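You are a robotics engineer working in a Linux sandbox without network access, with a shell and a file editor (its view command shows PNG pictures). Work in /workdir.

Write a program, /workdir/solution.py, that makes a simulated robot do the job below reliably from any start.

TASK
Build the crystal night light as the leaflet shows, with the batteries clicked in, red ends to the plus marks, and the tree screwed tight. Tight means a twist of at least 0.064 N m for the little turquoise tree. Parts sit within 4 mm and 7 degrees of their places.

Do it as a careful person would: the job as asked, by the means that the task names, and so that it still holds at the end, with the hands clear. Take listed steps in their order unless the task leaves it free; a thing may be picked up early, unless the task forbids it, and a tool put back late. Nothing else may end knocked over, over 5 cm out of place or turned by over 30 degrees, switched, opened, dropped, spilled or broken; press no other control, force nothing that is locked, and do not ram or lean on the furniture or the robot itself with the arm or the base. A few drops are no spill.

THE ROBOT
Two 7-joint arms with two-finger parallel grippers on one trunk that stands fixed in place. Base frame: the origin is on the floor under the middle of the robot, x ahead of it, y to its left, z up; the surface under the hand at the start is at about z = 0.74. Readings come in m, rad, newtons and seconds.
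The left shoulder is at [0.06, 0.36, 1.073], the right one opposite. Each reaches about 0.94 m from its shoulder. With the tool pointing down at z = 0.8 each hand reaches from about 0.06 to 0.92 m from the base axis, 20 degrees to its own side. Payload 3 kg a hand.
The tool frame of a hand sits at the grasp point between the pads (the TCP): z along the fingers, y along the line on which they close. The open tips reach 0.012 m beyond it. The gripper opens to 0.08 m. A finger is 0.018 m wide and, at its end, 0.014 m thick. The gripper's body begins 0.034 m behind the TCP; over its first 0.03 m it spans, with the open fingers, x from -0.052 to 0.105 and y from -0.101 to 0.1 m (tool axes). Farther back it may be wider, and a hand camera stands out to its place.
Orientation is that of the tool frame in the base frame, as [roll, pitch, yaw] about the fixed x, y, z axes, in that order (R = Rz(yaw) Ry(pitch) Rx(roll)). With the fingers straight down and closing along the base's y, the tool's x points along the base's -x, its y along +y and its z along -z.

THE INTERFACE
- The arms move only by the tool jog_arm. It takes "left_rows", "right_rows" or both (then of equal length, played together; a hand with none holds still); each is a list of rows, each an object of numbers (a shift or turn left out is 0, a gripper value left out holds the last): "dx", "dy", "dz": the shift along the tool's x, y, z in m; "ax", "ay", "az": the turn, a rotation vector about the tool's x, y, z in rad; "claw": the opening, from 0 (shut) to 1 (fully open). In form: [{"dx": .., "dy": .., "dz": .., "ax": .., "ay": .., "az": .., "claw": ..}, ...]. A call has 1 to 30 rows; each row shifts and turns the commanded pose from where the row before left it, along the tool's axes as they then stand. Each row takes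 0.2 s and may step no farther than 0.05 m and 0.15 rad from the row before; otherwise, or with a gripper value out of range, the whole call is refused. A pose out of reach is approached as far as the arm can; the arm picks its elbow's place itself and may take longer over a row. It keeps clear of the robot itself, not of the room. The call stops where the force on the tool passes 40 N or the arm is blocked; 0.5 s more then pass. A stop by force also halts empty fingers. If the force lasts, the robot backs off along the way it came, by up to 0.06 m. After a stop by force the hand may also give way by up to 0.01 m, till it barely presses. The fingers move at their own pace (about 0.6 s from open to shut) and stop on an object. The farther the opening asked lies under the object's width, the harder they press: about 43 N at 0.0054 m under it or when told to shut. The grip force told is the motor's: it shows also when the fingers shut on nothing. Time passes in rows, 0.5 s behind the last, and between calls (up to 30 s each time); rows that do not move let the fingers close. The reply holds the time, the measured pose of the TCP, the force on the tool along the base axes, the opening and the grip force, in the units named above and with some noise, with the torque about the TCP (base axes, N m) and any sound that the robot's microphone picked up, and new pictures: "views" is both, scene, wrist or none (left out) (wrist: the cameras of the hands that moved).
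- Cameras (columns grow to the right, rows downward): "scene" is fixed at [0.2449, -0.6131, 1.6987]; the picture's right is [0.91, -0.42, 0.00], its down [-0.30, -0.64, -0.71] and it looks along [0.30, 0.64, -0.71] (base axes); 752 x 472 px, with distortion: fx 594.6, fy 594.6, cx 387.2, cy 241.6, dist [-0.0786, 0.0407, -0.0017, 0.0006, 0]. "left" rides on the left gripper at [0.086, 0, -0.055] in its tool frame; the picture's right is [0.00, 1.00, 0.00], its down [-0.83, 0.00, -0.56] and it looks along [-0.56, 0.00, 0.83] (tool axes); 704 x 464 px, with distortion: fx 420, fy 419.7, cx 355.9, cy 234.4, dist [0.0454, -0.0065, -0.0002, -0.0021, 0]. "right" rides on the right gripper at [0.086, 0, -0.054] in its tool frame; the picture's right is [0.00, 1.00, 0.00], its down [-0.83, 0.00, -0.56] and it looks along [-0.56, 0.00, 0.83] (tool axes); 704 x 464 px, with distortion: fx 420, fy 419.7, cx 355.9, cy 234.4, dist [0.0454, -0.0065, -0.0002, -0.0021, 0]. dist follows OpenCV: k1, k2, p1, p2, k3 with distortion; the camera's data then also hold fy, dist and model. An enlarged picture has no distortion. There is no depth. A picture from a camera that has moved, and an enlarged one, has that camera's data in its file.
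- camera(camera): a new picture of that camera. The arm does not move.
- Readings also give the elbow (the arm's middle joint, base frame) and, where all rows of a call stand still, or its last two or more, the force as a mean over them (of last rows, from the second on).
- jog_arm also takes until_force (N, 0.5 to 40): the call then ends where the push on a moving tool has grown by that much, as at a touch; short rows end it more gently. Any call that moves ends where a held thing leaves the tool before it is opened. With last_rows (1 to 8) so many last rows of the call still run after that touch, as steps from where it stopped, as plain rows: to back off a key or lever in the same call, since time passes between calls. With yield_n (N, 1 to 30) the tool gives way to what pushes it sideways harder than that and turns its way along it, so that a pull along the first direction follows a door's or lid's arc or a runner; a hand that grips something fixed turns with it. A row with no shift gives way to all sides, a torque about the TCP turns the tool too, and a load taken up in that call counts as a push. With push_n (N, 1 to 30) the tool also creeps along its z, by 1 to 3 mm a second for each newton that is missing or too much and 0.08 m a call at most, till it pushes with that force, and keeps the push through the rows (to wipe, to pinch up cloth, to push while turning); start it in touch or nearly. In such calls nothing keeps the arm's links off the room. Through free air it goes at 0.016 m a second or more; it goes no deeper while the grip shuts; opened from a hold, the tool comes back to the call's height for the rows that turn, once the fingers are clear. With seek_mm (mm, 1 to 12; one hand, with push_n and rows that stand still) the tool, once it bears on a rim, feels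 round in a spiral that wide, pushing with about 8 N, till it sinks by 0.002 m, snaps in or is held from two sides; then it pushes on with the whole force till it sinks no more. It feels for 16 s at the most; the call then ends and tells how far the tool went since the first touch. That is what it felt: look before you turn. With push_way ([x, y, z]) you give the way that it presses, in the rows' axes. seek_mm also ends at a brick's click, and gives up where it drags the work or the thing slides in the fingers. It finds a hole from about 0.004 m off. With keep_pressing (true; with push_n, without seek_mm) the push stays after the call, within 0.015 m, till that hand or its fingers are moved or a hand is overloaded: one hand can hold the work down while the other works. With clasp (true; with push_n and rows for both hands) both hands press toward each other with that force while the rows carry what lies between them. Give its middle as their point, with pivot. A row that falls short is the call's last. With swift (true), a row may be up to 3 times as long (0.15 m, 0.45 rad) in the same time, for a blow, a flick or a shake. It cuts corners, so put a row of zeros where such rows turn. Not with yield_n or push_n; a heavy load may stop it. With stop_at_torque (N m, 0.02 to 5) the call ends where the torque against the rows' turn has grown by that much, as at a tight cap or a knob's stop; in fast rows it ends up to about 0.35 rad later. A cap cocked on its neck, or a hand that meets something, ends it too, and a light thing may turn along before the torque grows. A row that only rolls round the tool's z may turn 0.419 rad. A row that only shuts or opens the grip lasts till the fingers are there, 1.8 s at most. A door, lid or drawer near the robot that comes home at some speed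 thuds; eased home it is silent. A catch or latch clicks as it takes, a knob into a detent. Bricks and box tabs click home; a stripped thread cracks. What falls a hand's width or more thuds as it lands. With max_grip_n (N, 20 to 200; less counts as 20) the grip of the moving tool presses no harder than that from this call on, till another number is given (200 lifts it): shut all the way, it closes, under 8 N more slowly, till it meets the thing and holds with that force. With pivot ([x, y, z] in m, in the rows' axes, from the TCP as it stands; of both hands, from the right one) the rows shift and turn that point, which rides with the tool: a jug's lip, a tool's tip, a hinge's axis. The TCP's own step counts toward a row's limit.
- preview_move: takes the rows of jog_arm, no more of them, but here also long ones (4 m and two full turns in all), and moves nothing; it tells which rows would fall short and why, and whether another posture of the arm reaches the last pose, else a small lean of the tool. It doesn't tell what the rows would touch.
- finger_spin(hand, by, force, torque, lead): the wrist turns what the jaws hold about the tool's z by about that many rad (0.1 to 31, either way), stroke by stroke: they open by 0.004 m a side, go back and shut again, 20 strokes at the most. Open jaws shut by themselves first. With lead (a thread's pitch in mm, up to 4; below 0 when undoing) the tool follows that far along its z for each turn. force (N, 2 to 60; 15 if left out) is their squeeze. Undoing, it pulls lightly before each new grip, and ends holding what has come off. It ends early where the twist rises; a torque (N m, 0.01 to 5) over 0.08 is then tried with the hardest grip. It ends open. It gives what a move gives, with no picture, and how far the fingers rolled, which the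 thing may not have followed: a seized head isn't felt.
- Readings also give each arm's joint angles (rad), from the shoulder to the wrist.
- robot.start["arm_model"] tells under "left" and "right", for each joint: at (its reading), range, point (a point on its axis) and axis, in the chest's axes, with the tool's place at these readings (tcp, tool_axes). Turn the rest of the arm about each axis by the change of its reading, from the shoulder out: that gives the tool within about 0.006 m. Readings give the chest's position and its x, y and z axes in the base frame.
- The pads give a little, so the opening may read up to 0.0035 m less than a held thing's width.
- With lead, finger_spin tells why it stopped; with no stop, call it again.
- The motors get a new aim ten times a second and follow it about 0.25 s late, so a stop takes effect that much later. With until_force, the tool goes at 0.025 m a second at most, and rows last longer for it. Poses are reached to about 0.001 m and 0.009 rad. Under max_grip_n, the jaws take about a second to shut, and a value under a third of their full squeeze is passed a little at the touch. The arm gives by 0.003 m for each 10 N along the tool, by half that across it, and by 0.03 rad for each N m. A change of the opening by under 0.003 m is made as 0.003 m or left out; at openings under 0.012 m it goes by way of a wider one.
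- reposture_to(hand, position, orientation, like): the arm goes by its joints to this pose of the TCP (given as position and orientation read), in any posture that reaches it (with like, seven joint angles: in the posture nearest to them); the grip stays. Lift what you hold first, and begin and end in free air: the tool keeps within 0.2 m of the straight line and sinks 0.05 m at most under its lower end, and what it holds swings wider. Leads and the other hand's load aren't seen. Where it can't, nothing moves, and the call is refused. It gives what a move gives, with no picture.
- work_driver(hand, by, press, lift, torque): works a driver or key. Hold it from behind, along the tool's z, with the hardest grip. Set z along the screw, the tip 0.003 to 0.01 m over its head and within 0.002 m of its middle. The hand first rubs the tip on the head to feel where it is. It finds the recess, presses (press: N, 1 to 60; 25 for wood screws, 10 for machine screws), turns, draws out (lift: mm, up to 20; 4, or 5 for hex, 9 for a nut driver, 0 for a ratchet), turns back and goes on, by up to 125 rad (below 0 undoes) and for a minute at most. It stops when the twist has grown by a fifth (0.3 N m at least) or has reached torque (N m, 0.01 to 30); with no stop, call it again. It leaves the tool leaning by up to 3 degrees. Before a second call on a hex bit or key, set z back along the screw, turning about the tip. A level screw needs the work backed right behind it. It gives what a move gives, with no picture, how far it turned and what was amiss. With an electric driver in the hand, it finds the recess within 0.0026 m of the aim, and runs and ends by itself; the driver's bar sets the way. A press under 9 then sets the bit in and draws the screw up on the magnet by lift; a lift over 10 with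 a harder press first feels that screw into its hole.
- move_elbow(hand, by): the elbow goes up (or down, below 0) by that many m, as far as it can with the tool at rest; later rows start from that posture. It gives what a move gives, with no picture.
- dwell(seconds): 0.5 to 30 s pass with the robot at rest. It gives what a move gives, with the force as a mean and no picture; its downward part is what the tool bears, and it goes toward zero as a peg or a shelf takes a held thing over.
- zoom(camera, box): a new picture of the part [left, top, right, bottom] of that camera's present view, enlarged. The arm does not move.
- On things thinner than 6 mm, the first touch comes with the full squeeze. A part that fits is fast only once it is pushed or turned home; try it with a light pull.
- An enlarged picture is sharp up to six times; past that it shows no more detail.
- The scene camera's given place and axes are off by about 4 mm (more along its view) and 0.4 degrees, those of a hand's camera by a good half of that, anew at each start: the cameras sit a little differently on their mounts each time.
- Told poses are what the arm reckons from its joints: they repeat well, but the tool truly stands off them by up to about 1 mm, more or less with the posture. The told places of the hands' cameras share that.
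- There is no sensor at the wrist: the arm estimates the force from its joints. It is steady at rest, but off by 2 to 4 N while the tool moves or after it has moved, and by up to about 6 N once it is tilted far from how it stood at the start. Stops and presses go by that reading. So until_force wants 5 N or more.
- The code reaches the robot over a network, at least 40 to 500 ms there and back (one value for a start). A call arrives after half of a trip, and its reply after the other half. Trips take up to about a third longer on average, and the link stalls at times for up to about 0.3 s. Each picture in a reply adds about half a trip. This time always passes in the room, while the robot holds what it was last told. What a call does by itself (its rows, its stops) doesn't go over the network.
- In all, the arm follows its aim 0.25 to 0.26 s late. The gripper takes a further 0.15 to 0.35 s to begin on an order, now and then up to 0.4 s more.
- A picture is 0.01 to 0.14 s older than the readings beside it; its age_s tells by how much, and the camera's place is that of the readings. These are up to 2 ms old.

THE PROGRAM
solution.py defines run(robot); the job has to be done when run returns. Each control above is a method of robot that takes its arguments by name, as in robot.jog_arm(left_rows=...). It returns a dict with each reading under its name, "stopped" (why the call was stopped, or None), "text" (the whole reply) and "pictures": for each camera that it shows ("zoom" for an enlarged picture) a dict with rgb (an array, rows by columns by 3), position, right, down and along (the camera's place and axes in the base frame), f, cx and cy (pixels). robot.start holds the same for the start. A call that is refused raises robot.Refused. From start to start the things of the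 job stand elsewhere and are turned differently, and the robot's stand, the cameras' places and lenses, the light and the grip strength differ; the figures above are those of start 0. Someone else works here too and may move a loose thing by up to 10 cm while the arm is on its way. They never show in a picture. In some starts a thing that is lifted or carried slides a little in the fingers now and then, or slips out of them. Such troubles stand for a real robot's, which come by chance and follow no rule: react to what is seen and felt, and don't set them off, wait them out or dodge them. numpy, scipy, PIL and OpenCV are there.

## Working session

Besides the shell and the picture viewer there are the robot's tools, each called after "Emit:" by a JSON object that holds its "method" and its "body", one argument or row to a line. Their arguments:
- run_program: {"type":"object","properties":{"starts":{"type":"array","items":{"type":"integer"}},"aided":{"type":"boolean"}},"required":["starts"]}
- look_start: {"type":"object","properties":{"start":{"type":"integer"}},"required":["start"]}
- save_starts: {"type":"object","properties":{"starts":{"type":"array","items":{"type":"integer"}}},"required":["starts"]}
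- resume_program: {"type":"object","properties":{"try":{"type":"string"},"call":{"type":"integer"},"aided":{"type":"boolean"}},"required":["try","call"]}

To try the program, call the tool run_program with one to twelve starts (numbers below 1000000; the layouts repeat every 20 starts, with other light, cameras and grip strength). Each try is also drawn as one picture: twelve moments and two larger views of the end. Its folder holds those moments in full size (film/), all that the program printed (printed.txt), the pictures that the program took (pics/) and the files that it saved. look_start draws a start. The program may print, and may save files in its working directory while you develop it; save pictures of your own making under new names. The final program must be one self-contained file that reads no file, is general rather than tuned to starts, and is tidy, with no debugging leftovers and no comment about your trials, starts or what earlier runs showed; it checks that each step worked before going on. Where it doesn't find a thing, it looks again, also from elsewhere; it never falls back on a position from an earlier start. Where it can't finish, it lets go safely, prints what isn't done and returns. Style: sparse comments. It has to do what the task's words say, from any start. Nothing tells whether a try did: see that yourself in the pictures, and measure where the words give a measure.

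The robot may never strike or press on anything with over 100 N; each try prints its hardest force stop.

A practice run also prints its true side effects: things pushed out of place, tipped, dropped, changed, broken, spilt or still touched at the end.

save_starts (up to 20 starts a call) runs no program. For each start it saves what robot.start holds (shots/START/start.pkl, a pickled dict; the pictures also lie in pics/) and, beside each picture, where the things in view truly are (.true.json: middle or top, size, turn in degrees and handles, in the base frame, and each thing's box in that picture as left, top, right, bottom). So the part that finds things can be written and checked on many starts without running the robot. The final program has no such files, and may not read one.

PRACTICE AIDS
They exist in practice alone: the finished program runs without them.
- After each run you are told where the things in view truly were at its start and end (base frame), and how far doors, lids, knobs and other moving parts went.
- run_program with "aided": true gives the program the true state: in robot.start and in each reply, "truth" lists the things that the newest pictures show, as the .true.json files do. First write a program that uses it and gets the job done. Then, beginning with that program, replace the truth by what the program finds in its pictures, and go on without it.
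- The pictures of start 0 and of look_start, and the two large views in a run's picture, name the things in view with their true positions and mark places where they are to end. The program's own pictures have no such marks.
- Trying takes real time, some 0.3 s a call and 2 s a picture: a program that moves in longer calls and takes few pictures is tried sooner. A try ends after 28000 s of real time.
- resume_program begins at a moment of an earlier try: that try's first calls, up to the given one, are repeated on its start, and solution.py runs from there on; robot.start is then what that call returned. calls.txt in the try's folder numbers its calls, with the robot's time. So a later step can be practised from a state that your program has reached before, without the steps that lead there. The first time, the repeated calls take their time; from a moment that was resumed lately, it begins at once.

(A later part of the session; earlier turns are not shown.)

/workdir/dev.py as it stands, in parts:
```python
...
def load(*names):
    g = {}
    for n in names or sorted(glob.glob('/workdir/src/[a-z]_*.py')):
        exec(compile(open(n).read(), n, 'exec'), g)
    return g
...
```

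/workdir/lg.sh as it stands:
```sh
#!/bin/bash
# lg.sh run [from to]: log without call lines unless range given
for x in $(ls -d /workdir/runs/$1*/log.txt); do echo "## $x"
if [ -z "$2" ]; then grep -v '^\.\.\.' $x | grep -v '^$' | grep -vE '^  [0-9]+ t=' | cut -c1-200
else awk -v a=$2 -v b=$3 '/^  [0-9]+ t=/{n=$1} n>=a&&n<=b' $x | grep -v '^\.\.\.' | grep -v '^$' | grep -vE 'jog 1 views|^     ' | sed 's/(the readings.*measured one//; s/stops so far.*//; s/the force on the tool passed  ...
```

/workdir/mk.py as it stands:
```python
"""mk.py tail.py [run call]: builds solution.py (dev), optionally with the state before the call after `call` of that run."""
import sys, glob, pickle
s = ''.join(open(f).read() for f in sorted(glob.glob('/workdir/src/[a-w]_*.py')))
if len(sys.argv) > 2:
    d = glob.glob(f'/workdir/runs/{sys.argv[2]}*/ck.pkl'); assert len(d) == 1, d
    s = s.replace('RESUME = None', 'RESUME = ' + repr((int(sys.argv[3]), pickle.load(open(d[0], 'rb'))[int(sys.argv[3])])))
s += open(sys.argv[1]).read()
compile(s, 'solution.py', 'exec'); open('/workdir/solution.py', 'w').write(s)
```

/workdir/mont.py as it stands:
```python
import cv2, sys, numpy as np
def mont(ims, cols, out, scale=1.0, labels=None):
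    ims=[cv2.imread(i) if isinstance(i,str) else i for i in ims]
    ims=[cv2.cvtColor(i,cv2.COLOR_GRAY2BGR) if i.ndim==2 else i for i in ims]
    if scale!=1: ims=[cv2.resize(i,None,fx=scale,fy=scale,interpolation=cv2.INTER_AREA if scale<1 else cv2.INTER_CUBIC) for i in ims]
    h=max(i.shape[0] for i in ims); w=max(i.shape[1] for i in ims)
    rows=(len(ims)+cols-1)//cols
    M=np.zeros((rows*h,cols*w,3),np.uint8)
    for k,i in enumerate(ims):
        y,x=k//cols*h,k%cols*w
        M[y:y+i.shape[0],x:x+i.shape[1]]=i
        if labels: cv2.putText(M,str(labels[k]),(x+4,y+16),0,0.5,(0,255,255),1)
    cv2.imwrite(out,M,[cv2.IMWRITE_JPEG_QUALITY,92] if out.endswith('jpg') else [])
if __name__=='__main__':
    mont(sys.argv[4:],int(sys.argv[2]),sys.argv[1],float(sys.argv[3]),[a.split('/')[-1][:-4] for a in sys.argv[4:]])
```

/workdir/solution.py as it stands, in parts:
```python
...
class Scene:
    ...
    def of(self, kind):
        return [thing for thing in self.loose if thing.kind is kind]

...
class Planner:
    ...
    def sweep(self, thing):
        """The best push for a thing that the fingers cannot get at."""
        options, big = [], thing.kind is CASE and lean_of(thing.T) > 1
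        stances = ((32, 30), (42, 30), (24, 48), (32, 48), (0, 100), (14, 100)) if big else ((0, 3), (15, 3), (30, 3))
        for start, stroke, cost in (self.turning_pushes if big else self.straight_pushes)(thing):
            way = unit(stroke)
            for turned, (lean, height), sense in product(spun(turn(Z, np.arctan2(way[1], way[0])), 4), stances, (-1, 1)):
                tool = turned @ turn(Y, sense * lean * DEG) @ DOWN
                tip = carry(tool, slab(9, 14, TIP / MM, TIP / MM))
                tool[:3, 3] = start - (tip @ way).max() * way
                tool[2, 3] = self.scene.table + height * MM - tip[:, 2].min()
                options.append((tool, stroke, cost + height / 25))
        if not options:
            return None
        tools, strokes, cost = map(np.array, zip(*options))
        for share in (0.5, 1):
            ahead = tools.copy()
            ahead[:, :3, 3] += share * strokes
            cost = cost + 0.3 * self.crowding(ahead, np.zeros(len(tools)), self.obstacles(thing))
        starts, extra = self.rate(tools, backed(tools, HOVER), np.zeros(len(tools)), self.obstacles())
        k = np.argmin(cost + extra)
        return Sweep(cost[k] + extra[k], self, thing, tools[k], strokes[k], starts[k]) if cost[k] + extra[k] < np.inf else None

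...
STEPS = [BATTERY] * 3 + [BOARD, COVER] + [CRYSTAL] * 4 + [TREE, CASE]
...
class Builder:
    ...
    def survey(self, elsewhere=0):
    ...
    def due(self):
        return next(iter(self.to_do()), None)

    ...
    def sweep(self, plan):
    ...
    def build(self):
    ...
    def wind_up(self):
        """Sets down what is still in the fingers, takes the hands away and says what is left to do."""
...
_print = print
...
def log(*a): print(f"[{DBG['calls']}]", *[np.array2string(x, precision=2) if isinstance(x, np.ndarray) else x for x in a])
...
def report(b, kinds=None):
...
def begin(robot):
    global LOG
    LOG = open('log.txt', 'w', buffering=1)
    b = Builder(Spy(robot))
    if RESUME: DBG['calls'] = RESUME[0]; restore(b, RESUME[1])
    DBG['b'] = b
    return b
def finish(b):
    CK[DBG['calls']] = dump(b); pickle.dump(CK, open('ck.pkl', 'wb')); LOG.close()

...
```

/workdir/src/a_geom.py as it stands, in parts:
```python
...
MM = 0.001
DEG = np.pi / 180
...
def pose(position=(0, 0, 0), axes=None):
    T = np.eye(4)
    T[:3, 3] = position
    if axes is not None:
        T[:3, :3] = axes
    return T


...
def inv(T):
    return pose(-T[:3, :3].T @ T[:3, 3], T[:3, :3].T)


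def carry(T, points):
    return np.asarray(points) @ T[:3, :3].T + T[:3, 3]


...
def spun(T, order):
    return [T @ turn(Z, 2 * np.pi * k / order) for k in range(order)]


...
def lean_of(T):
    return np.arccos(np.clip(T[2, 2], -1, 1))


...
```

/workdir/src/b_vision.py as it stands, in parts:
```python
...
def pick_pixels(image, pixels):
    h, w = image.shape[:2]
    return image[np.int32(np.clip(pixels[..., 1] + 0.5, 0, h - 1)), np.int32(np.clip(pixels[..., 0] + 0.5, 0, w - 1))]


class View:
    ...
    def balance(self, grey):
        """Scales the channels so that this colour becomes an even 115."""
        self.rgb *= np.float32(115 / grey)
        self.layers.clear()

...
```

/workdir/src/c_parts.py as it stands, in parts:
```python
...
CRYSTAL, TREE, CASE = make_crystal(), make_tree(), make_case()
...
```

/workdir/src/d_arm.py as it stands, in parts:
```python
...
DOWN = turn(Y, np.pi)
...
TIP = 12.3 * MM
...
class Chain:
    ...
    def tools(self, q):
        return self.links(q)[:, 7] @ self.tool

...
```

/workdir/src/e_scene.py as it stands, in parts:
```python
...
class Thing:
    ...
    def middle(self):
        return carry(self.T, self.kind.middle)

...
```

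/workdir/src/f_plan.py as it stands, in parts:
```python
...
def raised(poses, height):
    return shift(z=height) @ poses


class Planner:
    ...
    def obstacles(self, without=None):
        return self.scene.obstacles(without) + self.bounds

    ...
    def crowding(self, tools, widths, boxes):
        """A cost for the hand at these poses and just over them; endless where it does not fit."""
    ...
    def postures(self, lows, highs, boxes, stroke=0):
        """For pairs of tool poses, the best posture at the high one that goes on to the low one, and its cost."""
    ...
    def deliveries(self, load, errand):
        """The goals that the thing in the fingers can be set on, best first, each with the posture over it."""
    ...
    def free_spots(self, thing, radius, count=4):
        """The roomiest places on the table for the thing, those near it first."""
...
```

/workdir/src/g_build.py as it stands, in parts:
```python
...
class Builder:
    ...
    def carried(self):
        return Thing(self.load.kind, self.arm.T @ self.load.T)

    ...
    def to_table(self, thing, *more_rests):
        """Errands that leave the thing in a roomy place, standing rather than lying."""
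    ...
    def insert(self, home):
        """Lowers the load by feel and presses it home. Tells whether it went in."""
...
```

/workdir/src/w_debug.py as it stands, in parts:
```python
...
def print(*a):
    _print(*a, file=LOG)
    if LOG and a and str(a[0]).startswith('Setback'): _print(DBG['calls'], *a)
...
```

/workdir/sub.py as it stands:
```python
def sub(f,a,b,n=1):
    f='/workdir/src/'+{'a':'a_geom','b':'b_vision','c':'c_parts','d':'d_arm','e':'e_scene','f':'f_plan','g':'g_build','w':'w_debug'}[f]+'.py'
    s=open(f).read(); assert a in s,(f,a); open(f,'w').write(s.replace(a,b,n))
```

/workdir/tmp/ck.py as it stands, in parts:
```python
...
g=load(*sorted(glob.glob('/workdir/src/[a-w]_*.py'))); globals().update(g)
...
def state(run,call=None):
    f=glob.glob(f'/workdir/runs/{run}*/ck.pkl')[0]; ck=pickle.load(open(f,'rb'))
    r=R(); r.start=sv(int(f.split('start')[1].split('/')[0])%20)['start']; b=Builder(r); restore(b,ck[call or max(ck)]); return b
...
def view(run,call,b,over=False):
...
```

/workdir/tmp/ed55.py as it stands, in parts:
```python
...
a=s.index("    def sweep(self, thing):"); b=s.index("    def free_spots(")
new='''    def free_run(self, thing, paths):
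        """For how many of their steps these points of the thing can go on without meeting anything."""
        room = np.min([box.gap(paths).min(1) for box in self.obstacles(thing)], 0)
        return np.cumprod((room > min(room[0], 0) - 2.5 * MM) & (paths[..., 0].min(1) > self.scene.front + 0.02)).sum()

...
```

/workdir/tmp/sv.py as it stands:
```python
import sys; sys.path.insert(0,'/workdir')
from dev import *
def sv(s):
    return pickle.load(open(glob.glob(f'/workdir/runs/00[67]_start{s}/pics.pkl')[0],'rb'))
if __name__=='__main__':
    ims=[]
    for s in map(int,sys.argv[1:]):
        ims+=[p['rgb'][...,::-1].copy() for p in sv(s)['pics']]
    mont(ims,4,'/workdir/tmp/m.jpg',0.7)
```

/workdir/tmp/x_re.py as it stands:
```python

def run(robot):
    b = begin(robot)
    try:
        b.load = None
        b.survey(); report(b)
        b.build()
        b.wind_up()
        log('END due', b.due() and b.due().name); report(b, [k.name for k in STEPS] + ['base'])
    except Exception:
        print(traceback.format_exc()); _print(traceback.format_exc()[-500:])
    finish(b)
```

View /workdir/runs/046_start87/film.png

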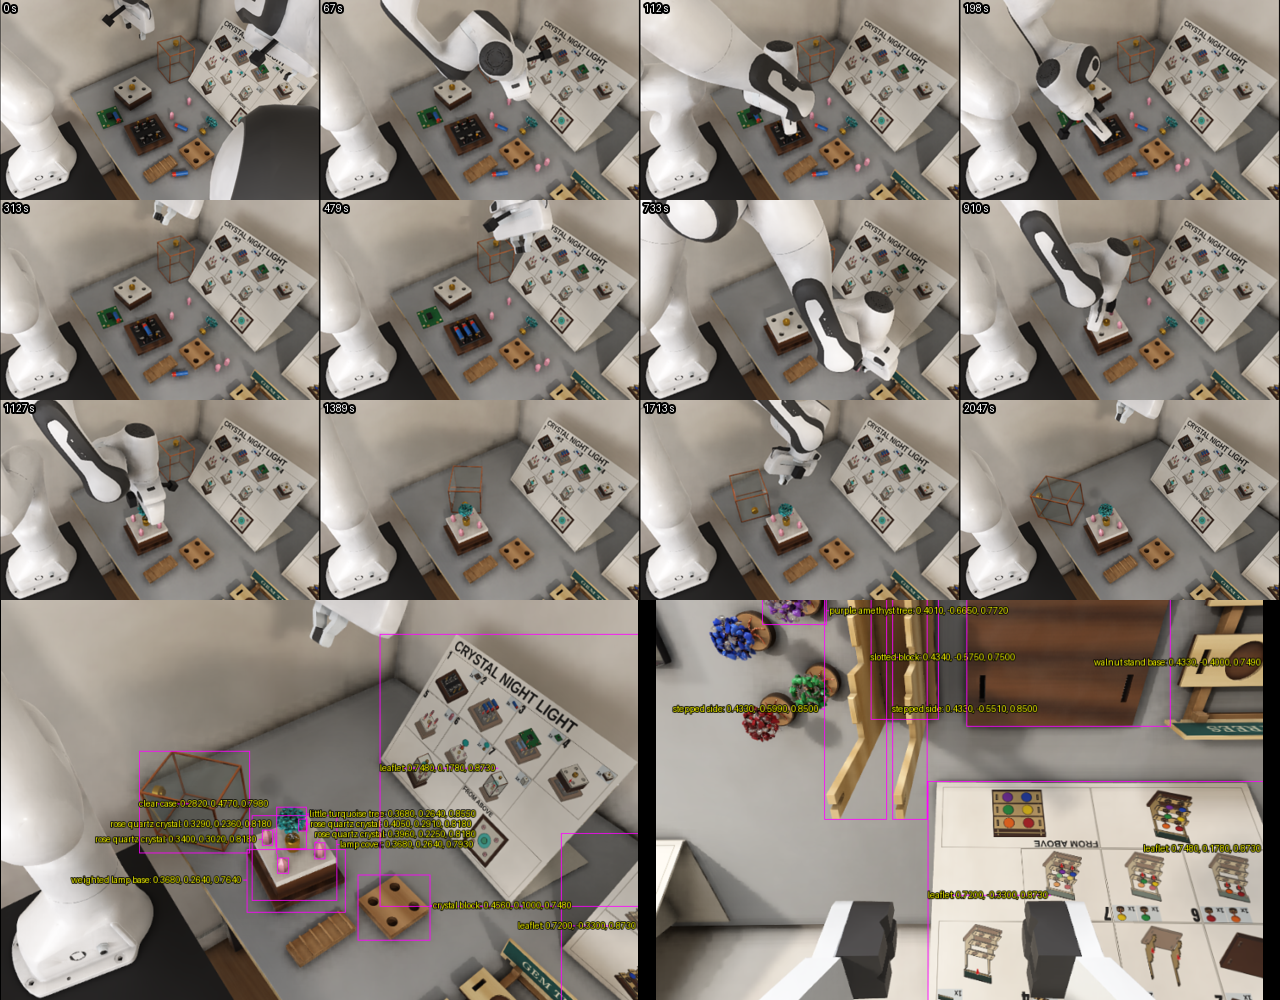

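```bash
cd /workdir && ls runs/046_start87/ov_88* && python mont.py tmp/m.png 2 0.7 $(ls runs/046_start87/ov_880* runs/046_start87/ov_884*) && W=170 ./lg.sh 046_start87 876 898 | head -40; grep -n "def balance" -A8 src/b_vision.py
```

```text
runs/046_start87/ov_880_9.jpg
runs/046_start87/ov_884_10.jpg
## /workdir/runs/046_start87/log.txt
  876 t=1842.2 jog R7 until=9 p=[307.7 385.6 804.4] F=[-0.3  1.4 -0.4] w=38.9 g=0    
  877 t=1844.2 jog R3 max_g=70 p=[307.8 385.6 804.4] F=[-0.6  1.3 -0.4] w=23.7 g=37    
  878 t=1845.9 jog R4  p=[308.3 385.6 819.3] F=[-1.   0.8 -3.1] w=23.7 g=37    
  879 t=1847.1 jog R2  p=[307.9 385.7 844.4] F=[-0.3  0.8 -2.4] w=23.7 g=37    
  880 t=1848.1 jog R1 views=wrist p=[307.8 385.7 844.2] F=[-0.3  0.8 -2.2] w=23.5 g=37    
[880] load case 0.9 [  2.29  -0.05   0.14   0.25 -15.33   0.29] 15
  881 t=1852.0 rep R0  p=[425.8 347.8 953.4] F=[-0.6  0.9 -3.2] w=23.5 g=37  q=0.77,1.03,0.59,0.92,-0.39,1.24,-2.37 way=0.72  
  882 t=1853.9 rep R0  p=[ 399.3  273.8 1122.9] F=[-0.3  1.9 -1.6] w=23.5 g=36  q=0.78,1.05,0.61,0.41,0.02,1.94,-1.99 way=0.70  
  883 t=1855.7 rep R0  p=[ 373.4  263.7 1069.8] F=[ 0.2  2.  -2. ] w=23.5 g=37  q=0.79,0.85,0.18,0.92,0.65,1.81,-2.03 way=0.63  
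  884 t=1856.8 jog R1 views=wrist p=[ 373.3  263.7 1069.2] F=[ 0.   2.1 -2. ] w=23.5 g=37    
[884] load case 0.93 [  2.29   0.13   1.69  -0.04 -16.92   0.04] 15
[884] carrier 0.0 [-0.  0.  0.  0.  0.  0.]
Setback: the cover is not where it was
  885 t=1858.7 rep R0  p=[ 372.2  264.5 1099.3] F=[-0.6  2.  -2.2] w=23.5 g=37  q=0.78,0.86,0.20,0.83,0.65,1.87,-1.98 way=0.09  
  886 t=1860.8 rep R0  p=[ 370.7  280.3 1088.1] F=[-1.4  1.2 -2. ] w=23.5 g=37  q=0.89,0.90,0.09,0.73,0.58,1.86,-1.22 way=0.76  
  887 t=1862.8 rep R0  p=[ 368.8  296.8 1082.3] F=[-0.6  0.9 -2.7] w=23.5 g=37  q=0.97,0.94,0.05,0.63,0.46,1.83,-0.43 way=0.78  
  888 t=1865.7 rep R0  p=[ 365.5  312.  1082.4] F=[-0.6  1.2 -2.5] w=23.7 g=36  q=1.04,0.94,0.01,0.60,0.34,1.78,0.34 way=0.77  
  889 t=1867.8 rep R0  p=[ 361.1  328.8 1087.9] F=[ 0.8 -1.1 -3. ] w=23.7 g=37  q=1.11,0.94,-0.02,0.58,0.20,1.72,1.11 way=0.78  
  890 t=1868.9 jog R1 views=wrist p=[ 361.   328.5 1087.8] F=[ 0.8 -1.5 -3.1] w=23.7 g=37    
  891 t=1871.1 rep R0  p=[ 596.3   47.7 1068.6] F=[-0.7  1.8 -3. ] w=23.7 g=37  q=0.56,0.85,-0.01,0.76,0.30,1.97,0.61 way=0.55  
  892 t=1872.2 jog R1 views=wrist p=[ 596.    48.6 1069.3] F=[-0.6  1.  -2.6] w=23.7 g=38    
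  893 t=1875.0 rep R0  p=[ 541.4   30.9 1081.6] F=[-0.2  1.2 -2. ] w=23.7 g=37  q=0.59,0.54,-0.02,1.26,0.30,1.79,0.57 way=0.50  
  894 t=1876.8 rep R0  p=[ 455.2  -10.8 1069.3] F=[-0.1  1.1 -2.4] w=23.7 g=37  q=0.61,0.21,-0.01,1.78,0.30,1.60,0.55 way=0.52  
  895 t=1877.9 jog R1 views=wrist p=[ 455.6  -11.  1069.5] F=[-0.2  1.3 -2.6] w=23.7 g=37    
  896 t=1880.8 rep R0  p=[ 399.8  212.7 1100.1] F=[-0.6  1.1 -3.9] w=23.7 g=37  q=1.25,0.19,-0.28,1.86,0.48,0.83,-0.39 way=0.94  
  897 t=1882.4 rep R0  p=[ 367.4  259.  1071.9] F=[-0.9  1.3 -3.8] w=23.7 g=37  q=1.57,0.25,-0.48,1.96,0.67,0.46,-0.82 way=0.43  
  898 t=1883.4 jog R1 views=wrist p=[ 367.1  259.3 1071.8] F=[-0.7  1.4 -3.6] w=23.7 g=37    
[898] load case 0.0 [-0. -0. -0.  0. -0.  0.] 15
Setback: the case is not in the fingers as it was taken
Setback: there is no place for the case
64:    def balance(self, grey):
65-        """Scales the channels so that this colour becomes an even 115."""
66-        self.rgb *= np.float32(115 / grey)
67-        self.layers.clear()
68-
69-    def colour(self, name, blur=0):
70-        """Where the picture has this colour; with blur, fading out over so many pixels around."""
71-        if blur:
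72-            return np.exp(-cv2.distanceTransform(np.uint8(~self.colour(name)), cv2.DIST_L2, 3) / blur)
```

View /workdir/tmp/m.png

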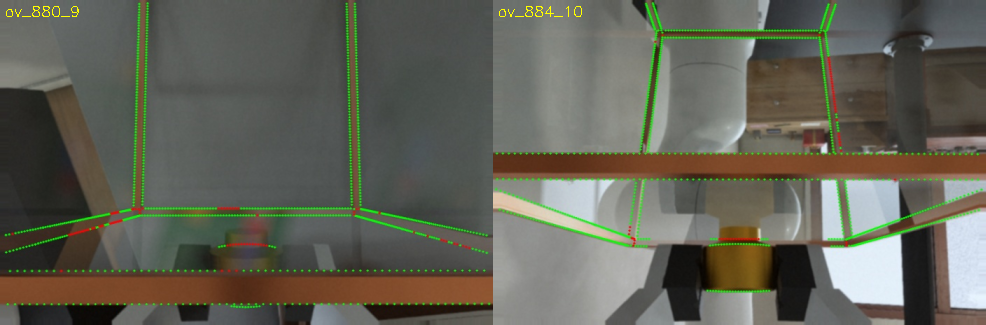

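```bash
cd /workdir/tmp && cat > t21.py <<'EOF'
from ck import *
import builtins
g['log']=lambda *a:None
for call in (880,898):
    b=state('046_start87',call); a=b.arm
    a.q=np.array([1.57,0.25,-0.48,1.96,0.67,0.46,-0.82] if call==898 else [0.77,1.03,0.59,0.92,-0.39,1.24,-2.37]); a.T=a.chain.tools(a.q[None])[0]; a.width=0.0235
    t=b.carried(); builtins.print(call,a.hand,t.middle,lean_of(t.T)/DEG,lean_of(b.load.T)/DEG,[(x.kind.name,x.middle.round(2)) for x in b.scene.loose])
    hanging = DOWN @ b.load.T; hanging = raised(hanging, max(-carry(hanging, t.kind.skin)[:, 2].min(), TIP + MM))
    for e in b.to_table(t,hanging):
        builtins.print(len(e.goals),[g_[:2,3].round(2) for g_ in e.goals[::12]],len(b.planner.deliveries(b.load,e)))
        if e.goals:
            ends=np.array(e.goals)@inv(b.load.T); cr=b.planner.crowding(ends,np.full(len(ends),0.035),b.planner.obstacles()); builtins.print(np.isfinite(cr).reshape(-1,12).sum(1), np.isfinite(b.planner.postures(ends,raised(ends,0.045),b.planner.obstacles())[1]).reshape(-1,12).sum(1))
EOF
python t21.py
```

```text
880 right [0.5 0.4 0.9] 49.90313300578409 128.58489814559314 [('block', array([0.5, 0.1, 0.8])), ('rest', array([0.3, 0.1, 0.8]))]
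48 [array([0.5, 0.5]), array([0.4, 0.5]), array([0.5, 0.5]), array([0.5, 0.4])] 4
[7 6 7 9] [0 1 0 3]
48 [array([0.4, 0.5]), array([0.3, 0.5]), array([0.4, 0.5]), array([0.5, 0.5])] 0
[10 10 12 10] [0 0 0 0]
898 right [0.4 0.3 1. ] 0.37721073451785614 145.50423859180376 [('block', array([0.5, 0.1, 0.8])), ('rest', array([0.3, 0.1, 0.8]))]
48 [array([0.4, 0.5]), array([0.4, 0.5]), array([0.5, 0.5]), array([0.5, 0.4])] 0
[ 9  7  7 11] [0 0 0 0]
48 [array([0.4, 0.5]), array([0.3, 0.5]), array([0.5, 0.5]), array([0.5, 0.5])] 0
[12 12 12 12] [0 0 0 0]
```

```bash
cd /workdir && cat > tmp/ed56.py <<'EOF'
import sys; sys.path.insert(0,'/workdir')
from sub import sub
sub('g','def to_table(self, thing, *more_rests):','def to_table(self, thing, *more_rests, places=4):')
sub('g','''            goals = [T @ pose(-middle) @ rest for spot in self.main.free_spots(thing, radius) for T in spun(pose(spot), 12)]
''','''            spots = self.main.free_spots(thing, radius, places)
            goals = [T @ pose(-middle) @ rest for spot in spots for T in spun(pose(spot), 12)]
''')
sub('f','def free_spots(self, thing, radius, count=4):','def free_spots(self, thing, radius, count):')
sub('g','''        for errand in self.to_table(thing, hanging):
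            ways = self.planner.deliveries(self.load, errand)
''','''        for best, others in zip(self.to_table(thing, hanging), self.to_table(thing, hanging, places=16)):
            ways = self.planner.deliveries(self.load, best) or self.planner.deliveries(self.load, others)[:24]
''')
sub('g',"straight = thing.kind is not TREE or lean_of(self.load.T) > 165 * DEG","straight = np.pi - lean_of(self.load.T) < {TREE: 15, CASE: 30}.get(thing.kind, 180) * DEG")
sub('g','''                grey = np.median(pick_pixels(view.rgb, pixels), 0)
                view.balance(grey)
                self.arm.grey = self.arm.grey * grey / grey.mean()
                views.append(view)
''','''                if len(pixels) > 100:
                    grey = np.median(pick_pixels(view.rgb, pixels), 0)
                    view.balance(grey)
                    self.arm.grey = self.arm.grey * grey / grey.mean()
                views.append(view)
''')
EOF
python tmp/ed56.py; cd tmp; sed -i 's/for e in b.to_table(t,hanging):/for e in b.to_table(t,hanging,places=16):/' t21.py; python t21.py | cut -c1-120; cd ..; python mk.py tmp/x_re.py 045_start87 830
```

```text
880 right [0.5 0.4 0.9] 49.90313300578409 128.58489814559314 [('block', array([0.5, 0.1, 0.8])), ('rest', array([0.3, 0.
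120 [array([0.5, 0.5]), array([0.4, 0.5]), array([0.5, 0.5]), array([0.5, 0.4]), array([0.4, 0.4]), array([0.3, 0.5]), a
[ 7  6  7  9  8  7 12  6 10  8] [0 1 0 3 4 3 5 0 6 0]
84 [array([0.4, 0.5]), array([0.3, 0.5]), array([0.4, 0.5]), array([0.5, 0.5]), array([0.4, 0.5]), array([0.5, 0.5]), ar
[10 10 12 10 12 10 12] [0 0 0 0 0 0 0]
898 right [0.4 0.3 1. ] 0.37721073451785614 145.50423859180376 [('block', array([0.5, 0.1, 0.8])), ('rest', array([0.3, 
120 [array([0.4, 0.5]), array([0.4, 0.5]), array([0.5, 0.5]), array([0.5, 0.4]), array([0.4, 0.4]), array([0.6, 0.5]), a
[ 9  7  7 11 11  7 12 12  9 11] [0 0 0 0 4 0 3 6 3 0]
84 [array([0.4, 0.5]), array([0.3, 0.5]), array([0.5, 0.5]), array([0.5, 0.5]), array([0.4, 0.5]), array([0.6, 0.5]), ar
[12 12 12 12 12 12 12] [0 0 0 0 0 0 0]
```

Emit:
{"method": "resume_program", "body": {
  "try": "045_start87",
  "call": 830
}}

```text
start 87: the program ran to its end; ended at 1963 s after 97 calls; force stops 0; side effects: none; picture: runs/047_start87/film.png
truly, at the start (base frame, m): weighted lamp base middle [0.369, 0.263, 0.764], turned 81.0 degrees; green lamp board middle [0.298, 0.421, 0.746], turned -100.0 degrees; lamp cover middle [0.428, 0.459, 0.775], turned 5.0 degrees; rose quartz crystal middle [0.587, 0.294, 0.759], turned -75.0 degrees; rose quartz crystal middle [0.486, 0.275, 0.759], turned -97.0 degrees; clear case middle [0.664, 0.484, 0.822], turned 171.0 degrees; blue battery middle [0.365, 0.076, 0.747], turned 152.0 degrees; blue battery middle [0.484, 0.217, 0.747], turned 115.0 degrees; blue battery middle [0.317, 0.397, 0.749], turned -98.0 degrees; little turquoise tree middle [0.557, 0.156, 0.761], turned 123.0 degrees; leaflet middle [0.742, 0.181, 0.873], turned -97.0 degrees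; crystal block middle [0.456, 0.1, 0.748], turned -90.0 degrees
truly, at the end (base frame, m): weighted lamp base middle [0.368, 0.264, 0.764], turned 81.0 degrees; lamp cover middle [0.367, 0.264, 0.793], turned -9.0 degrees; rose quartz crystal middle [0.329, 0.237, 0.818], turned -69.0 degrees; rose quartz crystal middle [0.339, 0.302, 0.818], turned -128.0 degrees; rose quartz crystal middle [0.394, 0.226, 0.818], turned 112.0 degrees; rose quartz crystal middle [0.404, 0.291, 0.818], turned -69.0 degrees; clear case middle [0.366, 0.264, 0.84], turned 81.0 degrees; little turquoise tree middle [0.367, 0.264, 0.855], turned 119.0 degrees; stepped side middle [0.433, -0.551, 0.85], turned -90.0 degrees; stepped side middle [0.433, -0.599, 0.85], turned -90.0 degrees; slotted block middle [0.434, -0.575, 0.75], turned -90.0 degrees; purple amethyst tree middle [0.401, -0.665, 0.772], turned -90.0 degrees; walnut stand base middle [0.433, -0.4, 0.749], turned -90.0 degrees; leaflet middle [0.72, -0.33, 0.873], turned -90.0 degrees; leaflet middle [0.748, 0.178, 0.873], turned -99.0 degrees; crystal block middle [0.456, 0.1, 0.748], turned -90.0 degrees
```

```bash
cd /workdir && cat > tmp/x_sw.py <<'EOF'

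def run(robot):
    b = begin(robot)
    try:
        b.load = None
        b.survey(); report(b, ['case'])
        for _ in range(3):
            plan = b.main.sweep(b.scene.of(CASE)[0])
            if not plan: break
            b.sweep(plan); report(b, ['case']); log('axis', b.scene.of(CASE)[0].T[:3, :3].T.ravel())
        b.build()
        b.wind_up()
        log('END due', b.due() and b.due().name); report(b, [k.name for k in STEPS] + ['base'])
    except Exception:
        print(traceback.format_exc()); _print(traceback.format_exc()[-500:])
    finish(b)
EOF
python mk.py tmp/x_sw.py 045_start87 659 && sed -i 's/stances = ((32, 30), (42, 30), (24, 48), (32, 48), (0, 100), (14, 100))/stances = ((0, 100), (14, 100))/' solution.py && grep -c "stances = ((0, 100)" solution.py
```

```text
1
```

Emit:
{"method": "resume_program", "body": {
  "try": "045_start87",
  "call": 659
}}

```text
start 87: the program ran to its end; ended at 1706 s after 126 calls; force stops 1, the hardest at 52 N; side effects: none; picture: runs/048_start87/film.png
truly, at the start (base frame, m): weighted lamp base middle [0.369, 0.263, 0.764], turned 81.0 degrees; green lamp board middle [0.298, 0.421, 0.746], turned -100.0 degrees; lamp cover middle [0.428, 0.459, 0.775], turned 5.0 degrees; rose quartz crystal middle [0.587, 0.294, 0.759], turned -75.0 degrees; rose quartz crystal middle [0.486, 0.275, 0.759], turned -97.0 degrees; clear case middle [0.664, 0.484, 0.822], turned 171.0 degrees; blue battery middle [0.365, 0.076, 0.747], turned 152.0 degrees; blue battery middle [0.484, 0.217, 0.747], turned 115.0 degrees; blue battery middle [0.317, 0.397, 0.749], turned -98.0 degrees; little turquoise tree middle [0.557, 0.156, 0.761], turned 123.0 degrees; leaflet middle [0.742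, 0.181, 0.873], turned -97.0 degrees; crystal block middle [0.456, 0.1, 0.748], turned -90.0 degrees
truly, at the end (base frame, m): weighted lamp base middle [0.368, 0.264, 0.764], turned 81.0 degrees; lamp cover middle [0.368, 0.264, 0.793], turned -9.0 degrees; rose quartz crystal middle [0.329, 0.237, 0.818], turned -69.0 degrees; rose quartz crystal middle [0.339, 0.302, 0.818], turned -127.0 degrees; rose quartz crystal middle [0.395, 0.227, 0.818], turned 112.0 degrees; rose quartz crystal middle [0.404, 0.292, 0.818], turned -68.0 degrees; clear case middle [0.367, 0.265, 0.84], turned 171.0 degrees; little turquoise tree middle [0.368, 0.264, 0.855], turned 120.0 degrees; stepped side middle [0.433, -0.551, 0.85], turned -90.0 degrees; stepped side middle [0.433, -0.599, 0.85], turned -90.0 degrees; slotted block middle [0.434, -0.575, 0.75], turned -90.0 degrees; purple amethyst tree middle [0.401, -0.665, 0.772], turned -90.0 degrees; walnut stand base middle [0.433, -0.4, 0.749], turned -90.0 degrees; leaflet middle [0.72, -0.33, 0.873], turned -90.0 degrees; leaflet middle [0.748, 0.178, 0.873], turned -99.0 degrees; crystal block middle [0.456, 0.1, 0.748], turned -90.0 degrees
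```

```bash
cd /workdir && grep -E "==|inspect|fallen|Setback|until=12|case m=|axis|load" runs/048_start87/log.txt | cut -c1-210 | head -50
```

```text
[667] fallen case 0.52 [480. 377. 810.] L83
     case m=0.52 [479.7 376.6 810.4] yaw 59.5 lean 83.2 
[667] == sweep case 8.5 [479.72 376.58 810.37] [ 43.74 -53.36   0.  ] tool [423.25 428.84 852.3 ] 0 axis [-0.51 -0.85  0.12]
[670] inspect case True [0.71 0.85] [-0.16  0.81 -0.79 -0.48 -0.13  0.08]
  674 t=1374.7 jog L30 until=12 p=[467.2 375.6 852.1] F=[-1.8  2.3 -0.1] w=0.0 g=29    stops so far: 1, the hardest at 52 N
[685] fallen case 0.41 [522. 337. 799.] L91
     case m=0.41 [522.  337.3 799.1] yaw -39.3 lean 90.7 
[685] axis [ 0.77 -0.64  0.   -0.01 -0.01  1.   -0.64 -0.77 -0.01]
[685] == sweep case 7.5 [522.03 337.3  799.09] [ 53.3  -43.82   0.  ] tool [469.45 393.49 852.3 ] 0 axis [-0.64 -0.77 -0.01]
[688] inspect case True [0.68 0.91] [-0.76 -0.85  0.03 -0.61  0.07  0.09]
  692 t=1441.7 jog L30 until=12 p=[522.4 348.8 852.2] F=[-1.6  2.7 -0.8] w=0.0 g=28  ELBOW=38 room=162 q=0.01,0.17,0.01,2.53,-0.01,0.45,-0.65  stops so far: 1, the hardest at 52 N
[703] fallen case 0.34 [565. 299. 802.] L90
     case m=0.34 [564.7 298.9 802.1] yaw -41.5 lean 90.3 
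[703] axis [ 0.76 -0.65 -0.02  0.01 -0.02  1.   -0.65 -0.76 -0.01]
[703] == sweep case 10.5 [564.7  298.89 802.08] [-34.27  59.89   0.  ] tool [627.1  248.92 854.11] 14 axis [-0.65 -0.76 -0.01]
[707] inspect case True [0.78 0.86] [ 5.12  0.01  0.03 -0.93 -0.75 -0.2 ]
  711 t=1511.8 jog L30 until=12 p=[598.1 308.5 854.8] F=[ 0.4 -1.9 -0.1] w=0.0 g=29  ELBOW=35 room=187 q=0.23,0.30,-0.14,2.38,-0.37,0.28,-2.18  stops so far: 1, the hardest at 52 N
[723] fallen case 0.40 [527. 339. 801.] L90
     case m=0.40 [526.6 338.7 801.1] yaw 57.9 lean 90.5 
[723] axis [-0.01 -0.    1.   -0.84  0.54 -0.01 -0.54 -0.84 -0.01]
[727] == sweep case 8.1 [526.63 338.74 801.11] [ 54.03 -34.3    0.  ] tool [467.58 388.08 852.3 ] 0 axis [-0.54 -0.84 -0.01]
[729] inspect case True [0.7 0.9] [-0.28 -0.38 -1.68 -0.25  0.03  0.29]
  733 t=1591.6 jog L30 until=12 p=[520.5 354.4 852.2] F=[-1.8 -0.1  0.3] w=0.0 g=29  ELBOW=37 room=159 q=-0.01,0.17,0.02,2.53,-0.02,0.44,-0.54  stops so far: 1, the hardest at 52 N
[744] fallen case 0.43 [569. 310. 801.] L90
[748] == take case 4.8 [568.85 309.93 800.59] lean 52 0.0232 0.0392
[752] inspect case True [0.78 0.84] [ 3.92 -0.05 -0.17 -0.57 -0.36  0.02]
[752] == take case 4.8 [572.77 309.88 800.43] lean 52 0.0232 0.0392
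[755] inspect case True [0.72 0.9 ] [ 0.23 -0.19  0.13  0.09  0.12 -0.02]
[757] inspect case True [0.73 0.83] [-0.    0.14 -0.14 -0.1  -0.03 -0.08]
[763] load case 0.93 [  1.97  -0.13   0.1    0.95 -14.48   1.81] 2
[767] load case 0.48 [  1.98  -0.03   0.03   0.46 -15.7    2.16] 15
[769] load case 0.92 [ 0.19  0.44  0.58  0.01 -2.38  1.58] 
[771] load case 0.9 [ 0.21  0.41  0.53 -0.03 -2.4   1.58] 
     case m=1.00 [369.5 263.5 840. ] yaw 171.4 lean 0.0 
```

```bash
cd /workdir; W=175 ./lg.sh 045_start87 364 380; W=175 ./lg.sh 045_start86 138 150
```

```text
## /workdir/runs/045_start87/log.txt
  364 t=657.9 jog L1 views=wrist p=[ 458.8  298.8 1151. ] F=[-1.2 -0.7 -1.3] w=29.1 g=0    
[364] glance False bas 0.78/3
[364] == take cover 2.0 [425.47 461.64 775.25] lean 10 0.0238 0.0398
  365 t=662.3 rep L0  p=[483.9 389.5 990.3] F=[-0.8  0.5  1. ] w=29.1 g=0  q=0.03,-0.07,-0.10,2.33,-0.00,1.22,-0.01 way=0.57  
  366 t=664.1 rep L0  p=[431.9 462.5 863.6] F=[1.5 1.  1. ] w=29.1 g=0 dq=0.19 q=-0.07,0.02,-0.19,2.66,-0.05,0.64,-0.14 way=0.57  
  367 t=665.5 jog L2  p=[432.1 462.3 863.8] F=[1.6 0.9 0.9] w=40.0 g=0    
  368 t=666.6 jog L1 views=wrist p=[432.1 462.3 863.8] F=[1.6 0.8 0.9] w=40.0 g=0    
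[368] inspect cover False [0.54 0.82] [ 0.42 -1.6   0.    0.    0.   -0.02]
  369 t=668.8 jog L6  p=[429.5 460.1 830.6] F=[-0.4  1.7  1.7] w=40.0 g=0    
  370 t=669.9 jog L1 views=wrist p=[429.6 460.1 830.7] F=[-0.5  1.9  1.6] w=40.0 g=0    
[370] inspect cover False [0.64 0.91] [ 0.27 -0.42  0.    0.    0.   -0.03]
  371 t=671.8 jog L4 until=9 p=[428.6 459.3 819.8] F=[-0.5  1.   1.5] w=40.0 g=0    
  372 t=674.1 jog L7 until=9 p=[428.  460.1 804.6] F=[-0.6  1.5  4.7] w=40.0 g=0    
  373 t=675.9 jog L3 max_g=70 p=[428.3 460.1 804.4] F=[0.2 1.6 1.3] w=23.5 g=37   row 3: LIMIT 52 N  
  374 t=677.5 jog L4  p=[428.6 459.3 819.4] F=[-0.6  1.6 -3.3] w=23.4 g=37    
  375 t=678.8 jog L2  p=[428.  459.5 844.1] F=[-0.5  0.6 -4.7] w=23.4 g=37    
  376 t=679.8 jog L1 views=wrist p=[428.1 459.6 844.1] F=[-0.7  0.4 -4.5] w=23.4 g=37    
[376] load cover 0.95 [ 0.14  0.08 -1.35 -0.03 -0.02  0.05] 
  377 t=681.5 rep L0  p=[412.7 351.7 874.9] F=[ 0.   1.8 -2.9] w=23.4 g=37  q=0.07,-0.10,-0.05,2.76,0.01,0.65,-0.03 way=0.17  
  378 t=683.0 rep L0  p=[370.  264.5 881.2] F=[ 1.2  2.2 -2.4] w=23.4 g=37  q=0.28,-0.20,0.01,2.85,0.04,0.67,0.09 way=0.21  
  379 t=684.0 jog L1 views=wrist p=[370.2 264.7 881.1] F=[ 0.9  1.9 -1.8] w=23.4 g=37    
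[379] load cover 0.93 [ 0.12  0.08 -1.31 -0.02  0.04  0.06] 
[379] carrier 0.9 [-2.05  0.29  0.    0.    0.    0.12]
[379] marks base [0. 0. 0. 0.]
  380 t=685.9 jog L4  p=[368.5 264.8 855.5] F=[-0.9  2.  -0.9] w=23.4 g=38    
## /workdir/runs/045_start86/log.txt
  138 t=245.0 jog R1 views=wrist p=[454.8 126.3 821.2] F=[-0.5 -0.7  0.1] w=12.8 g=42    
[138] load battery 0.86 [ 1.09 -0.11 -0.58  0.01 -3.15 -0.27] 
[138] carrier 0.93 [-0.51 -0.03  0.    0.    0.    0.04]
[138] marks base [0.65 0.   0.   0.  ]
  139 t=246.5 jog R3  p=[453.4 126.6 803.6] F=[ 0.7 -0.6 -0.1] w=12.8 g=41    
  140 t=247.4 jog R1 views=wrist p=[454.1 126.5 803.4] F=[ 0.2 -1.  -0.1] w=12.8 g=42    
[140] load battery 0.95 [ 0.62 -0.11  0.55  0.03  0.17 -0.16] 
[140] carrier 0.91 [-0.11  0.29  0.    0.    0.   -0.02]
[140] marks base [0.58 0.   0.   0.  ]
  141 t=248.6 jog R2 until=7 p=[453.5 126.1 801.6] F=[-0.9 -0.6  0.1] w=12.8 g=42    
  142 t=249.9 jog R3 until=7 p=[453.7 126.6 797.7] F=[-0.7 -0.8  0.2] w=12.8 g=42    
  143 t=252.9 jog R12 until=7 p=[453.8 127.2 788. ] F=[-0.1 -0.6 -0.2] w=12.8 g=42   row 12 (right hand): touch 
[143] height [-0.12  0.63  3.77]
  144 t=254.1 jog R12 push_=14 p=[453.7 127.  784. ] F=[-1.3 -0.5  1.4] w=12.8 g=42   row 3 (right hand): LIMIT 40 N  
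  145 t=257.2 jog R12 push_=20 p=[453.8 127.  783.9] F=[-7.6 -6.4 20.7] w=12.8 g=43    
  146 t=260.2 jog R12 push_=26 p=[453.8 127.  783.9] F=[-8.9 -7.7 25. ] w=12.8 g=42    
[146] height [-0.12  0.43 -0.33]
  147 t=262.3 jog R2  p=[453.8 126.7 784. ] F=[-1.2 -1.1  0.5] w=16.8 g=0    
  148 t=264.2 jog R6  p=[455.2 124.4 792.3] F=[ 0.3 -1.7 -1.1] w=16.8 g=0    
  149 t=265.6 jog R4  p=[458.1 118.1 843.1] F=[ 0.5  0.  -1.9] w=16.8 g=0  ELBOW=38 room=410 q=1.15,0.55,-0.32,1.97,0.78,0.67,1.34  
  150 t=267.3 jog R3 max_g=40 p=[458.1 118.2 843. ] F=[ 0.5 -0.3 -2. ] w=0.0 g=32    
```

```bash
cd /workdir && ls runs/045_start87/ov_129* runs/045_start87/ov_37[0-3]* ; python mont.py tmp/m.png 2 0.9 $(ls runs/045_start87/ov_129* | head -4)
```

```text
runs/045_start87/ov_129_4.jpg
runs/045_start87/ov_129_5.jpg
runs/045_start87/ov_129_6.jpg
runs/045_start87/ov_129_7.jpg
runs/045_start87/ov_370_44.jpg
```

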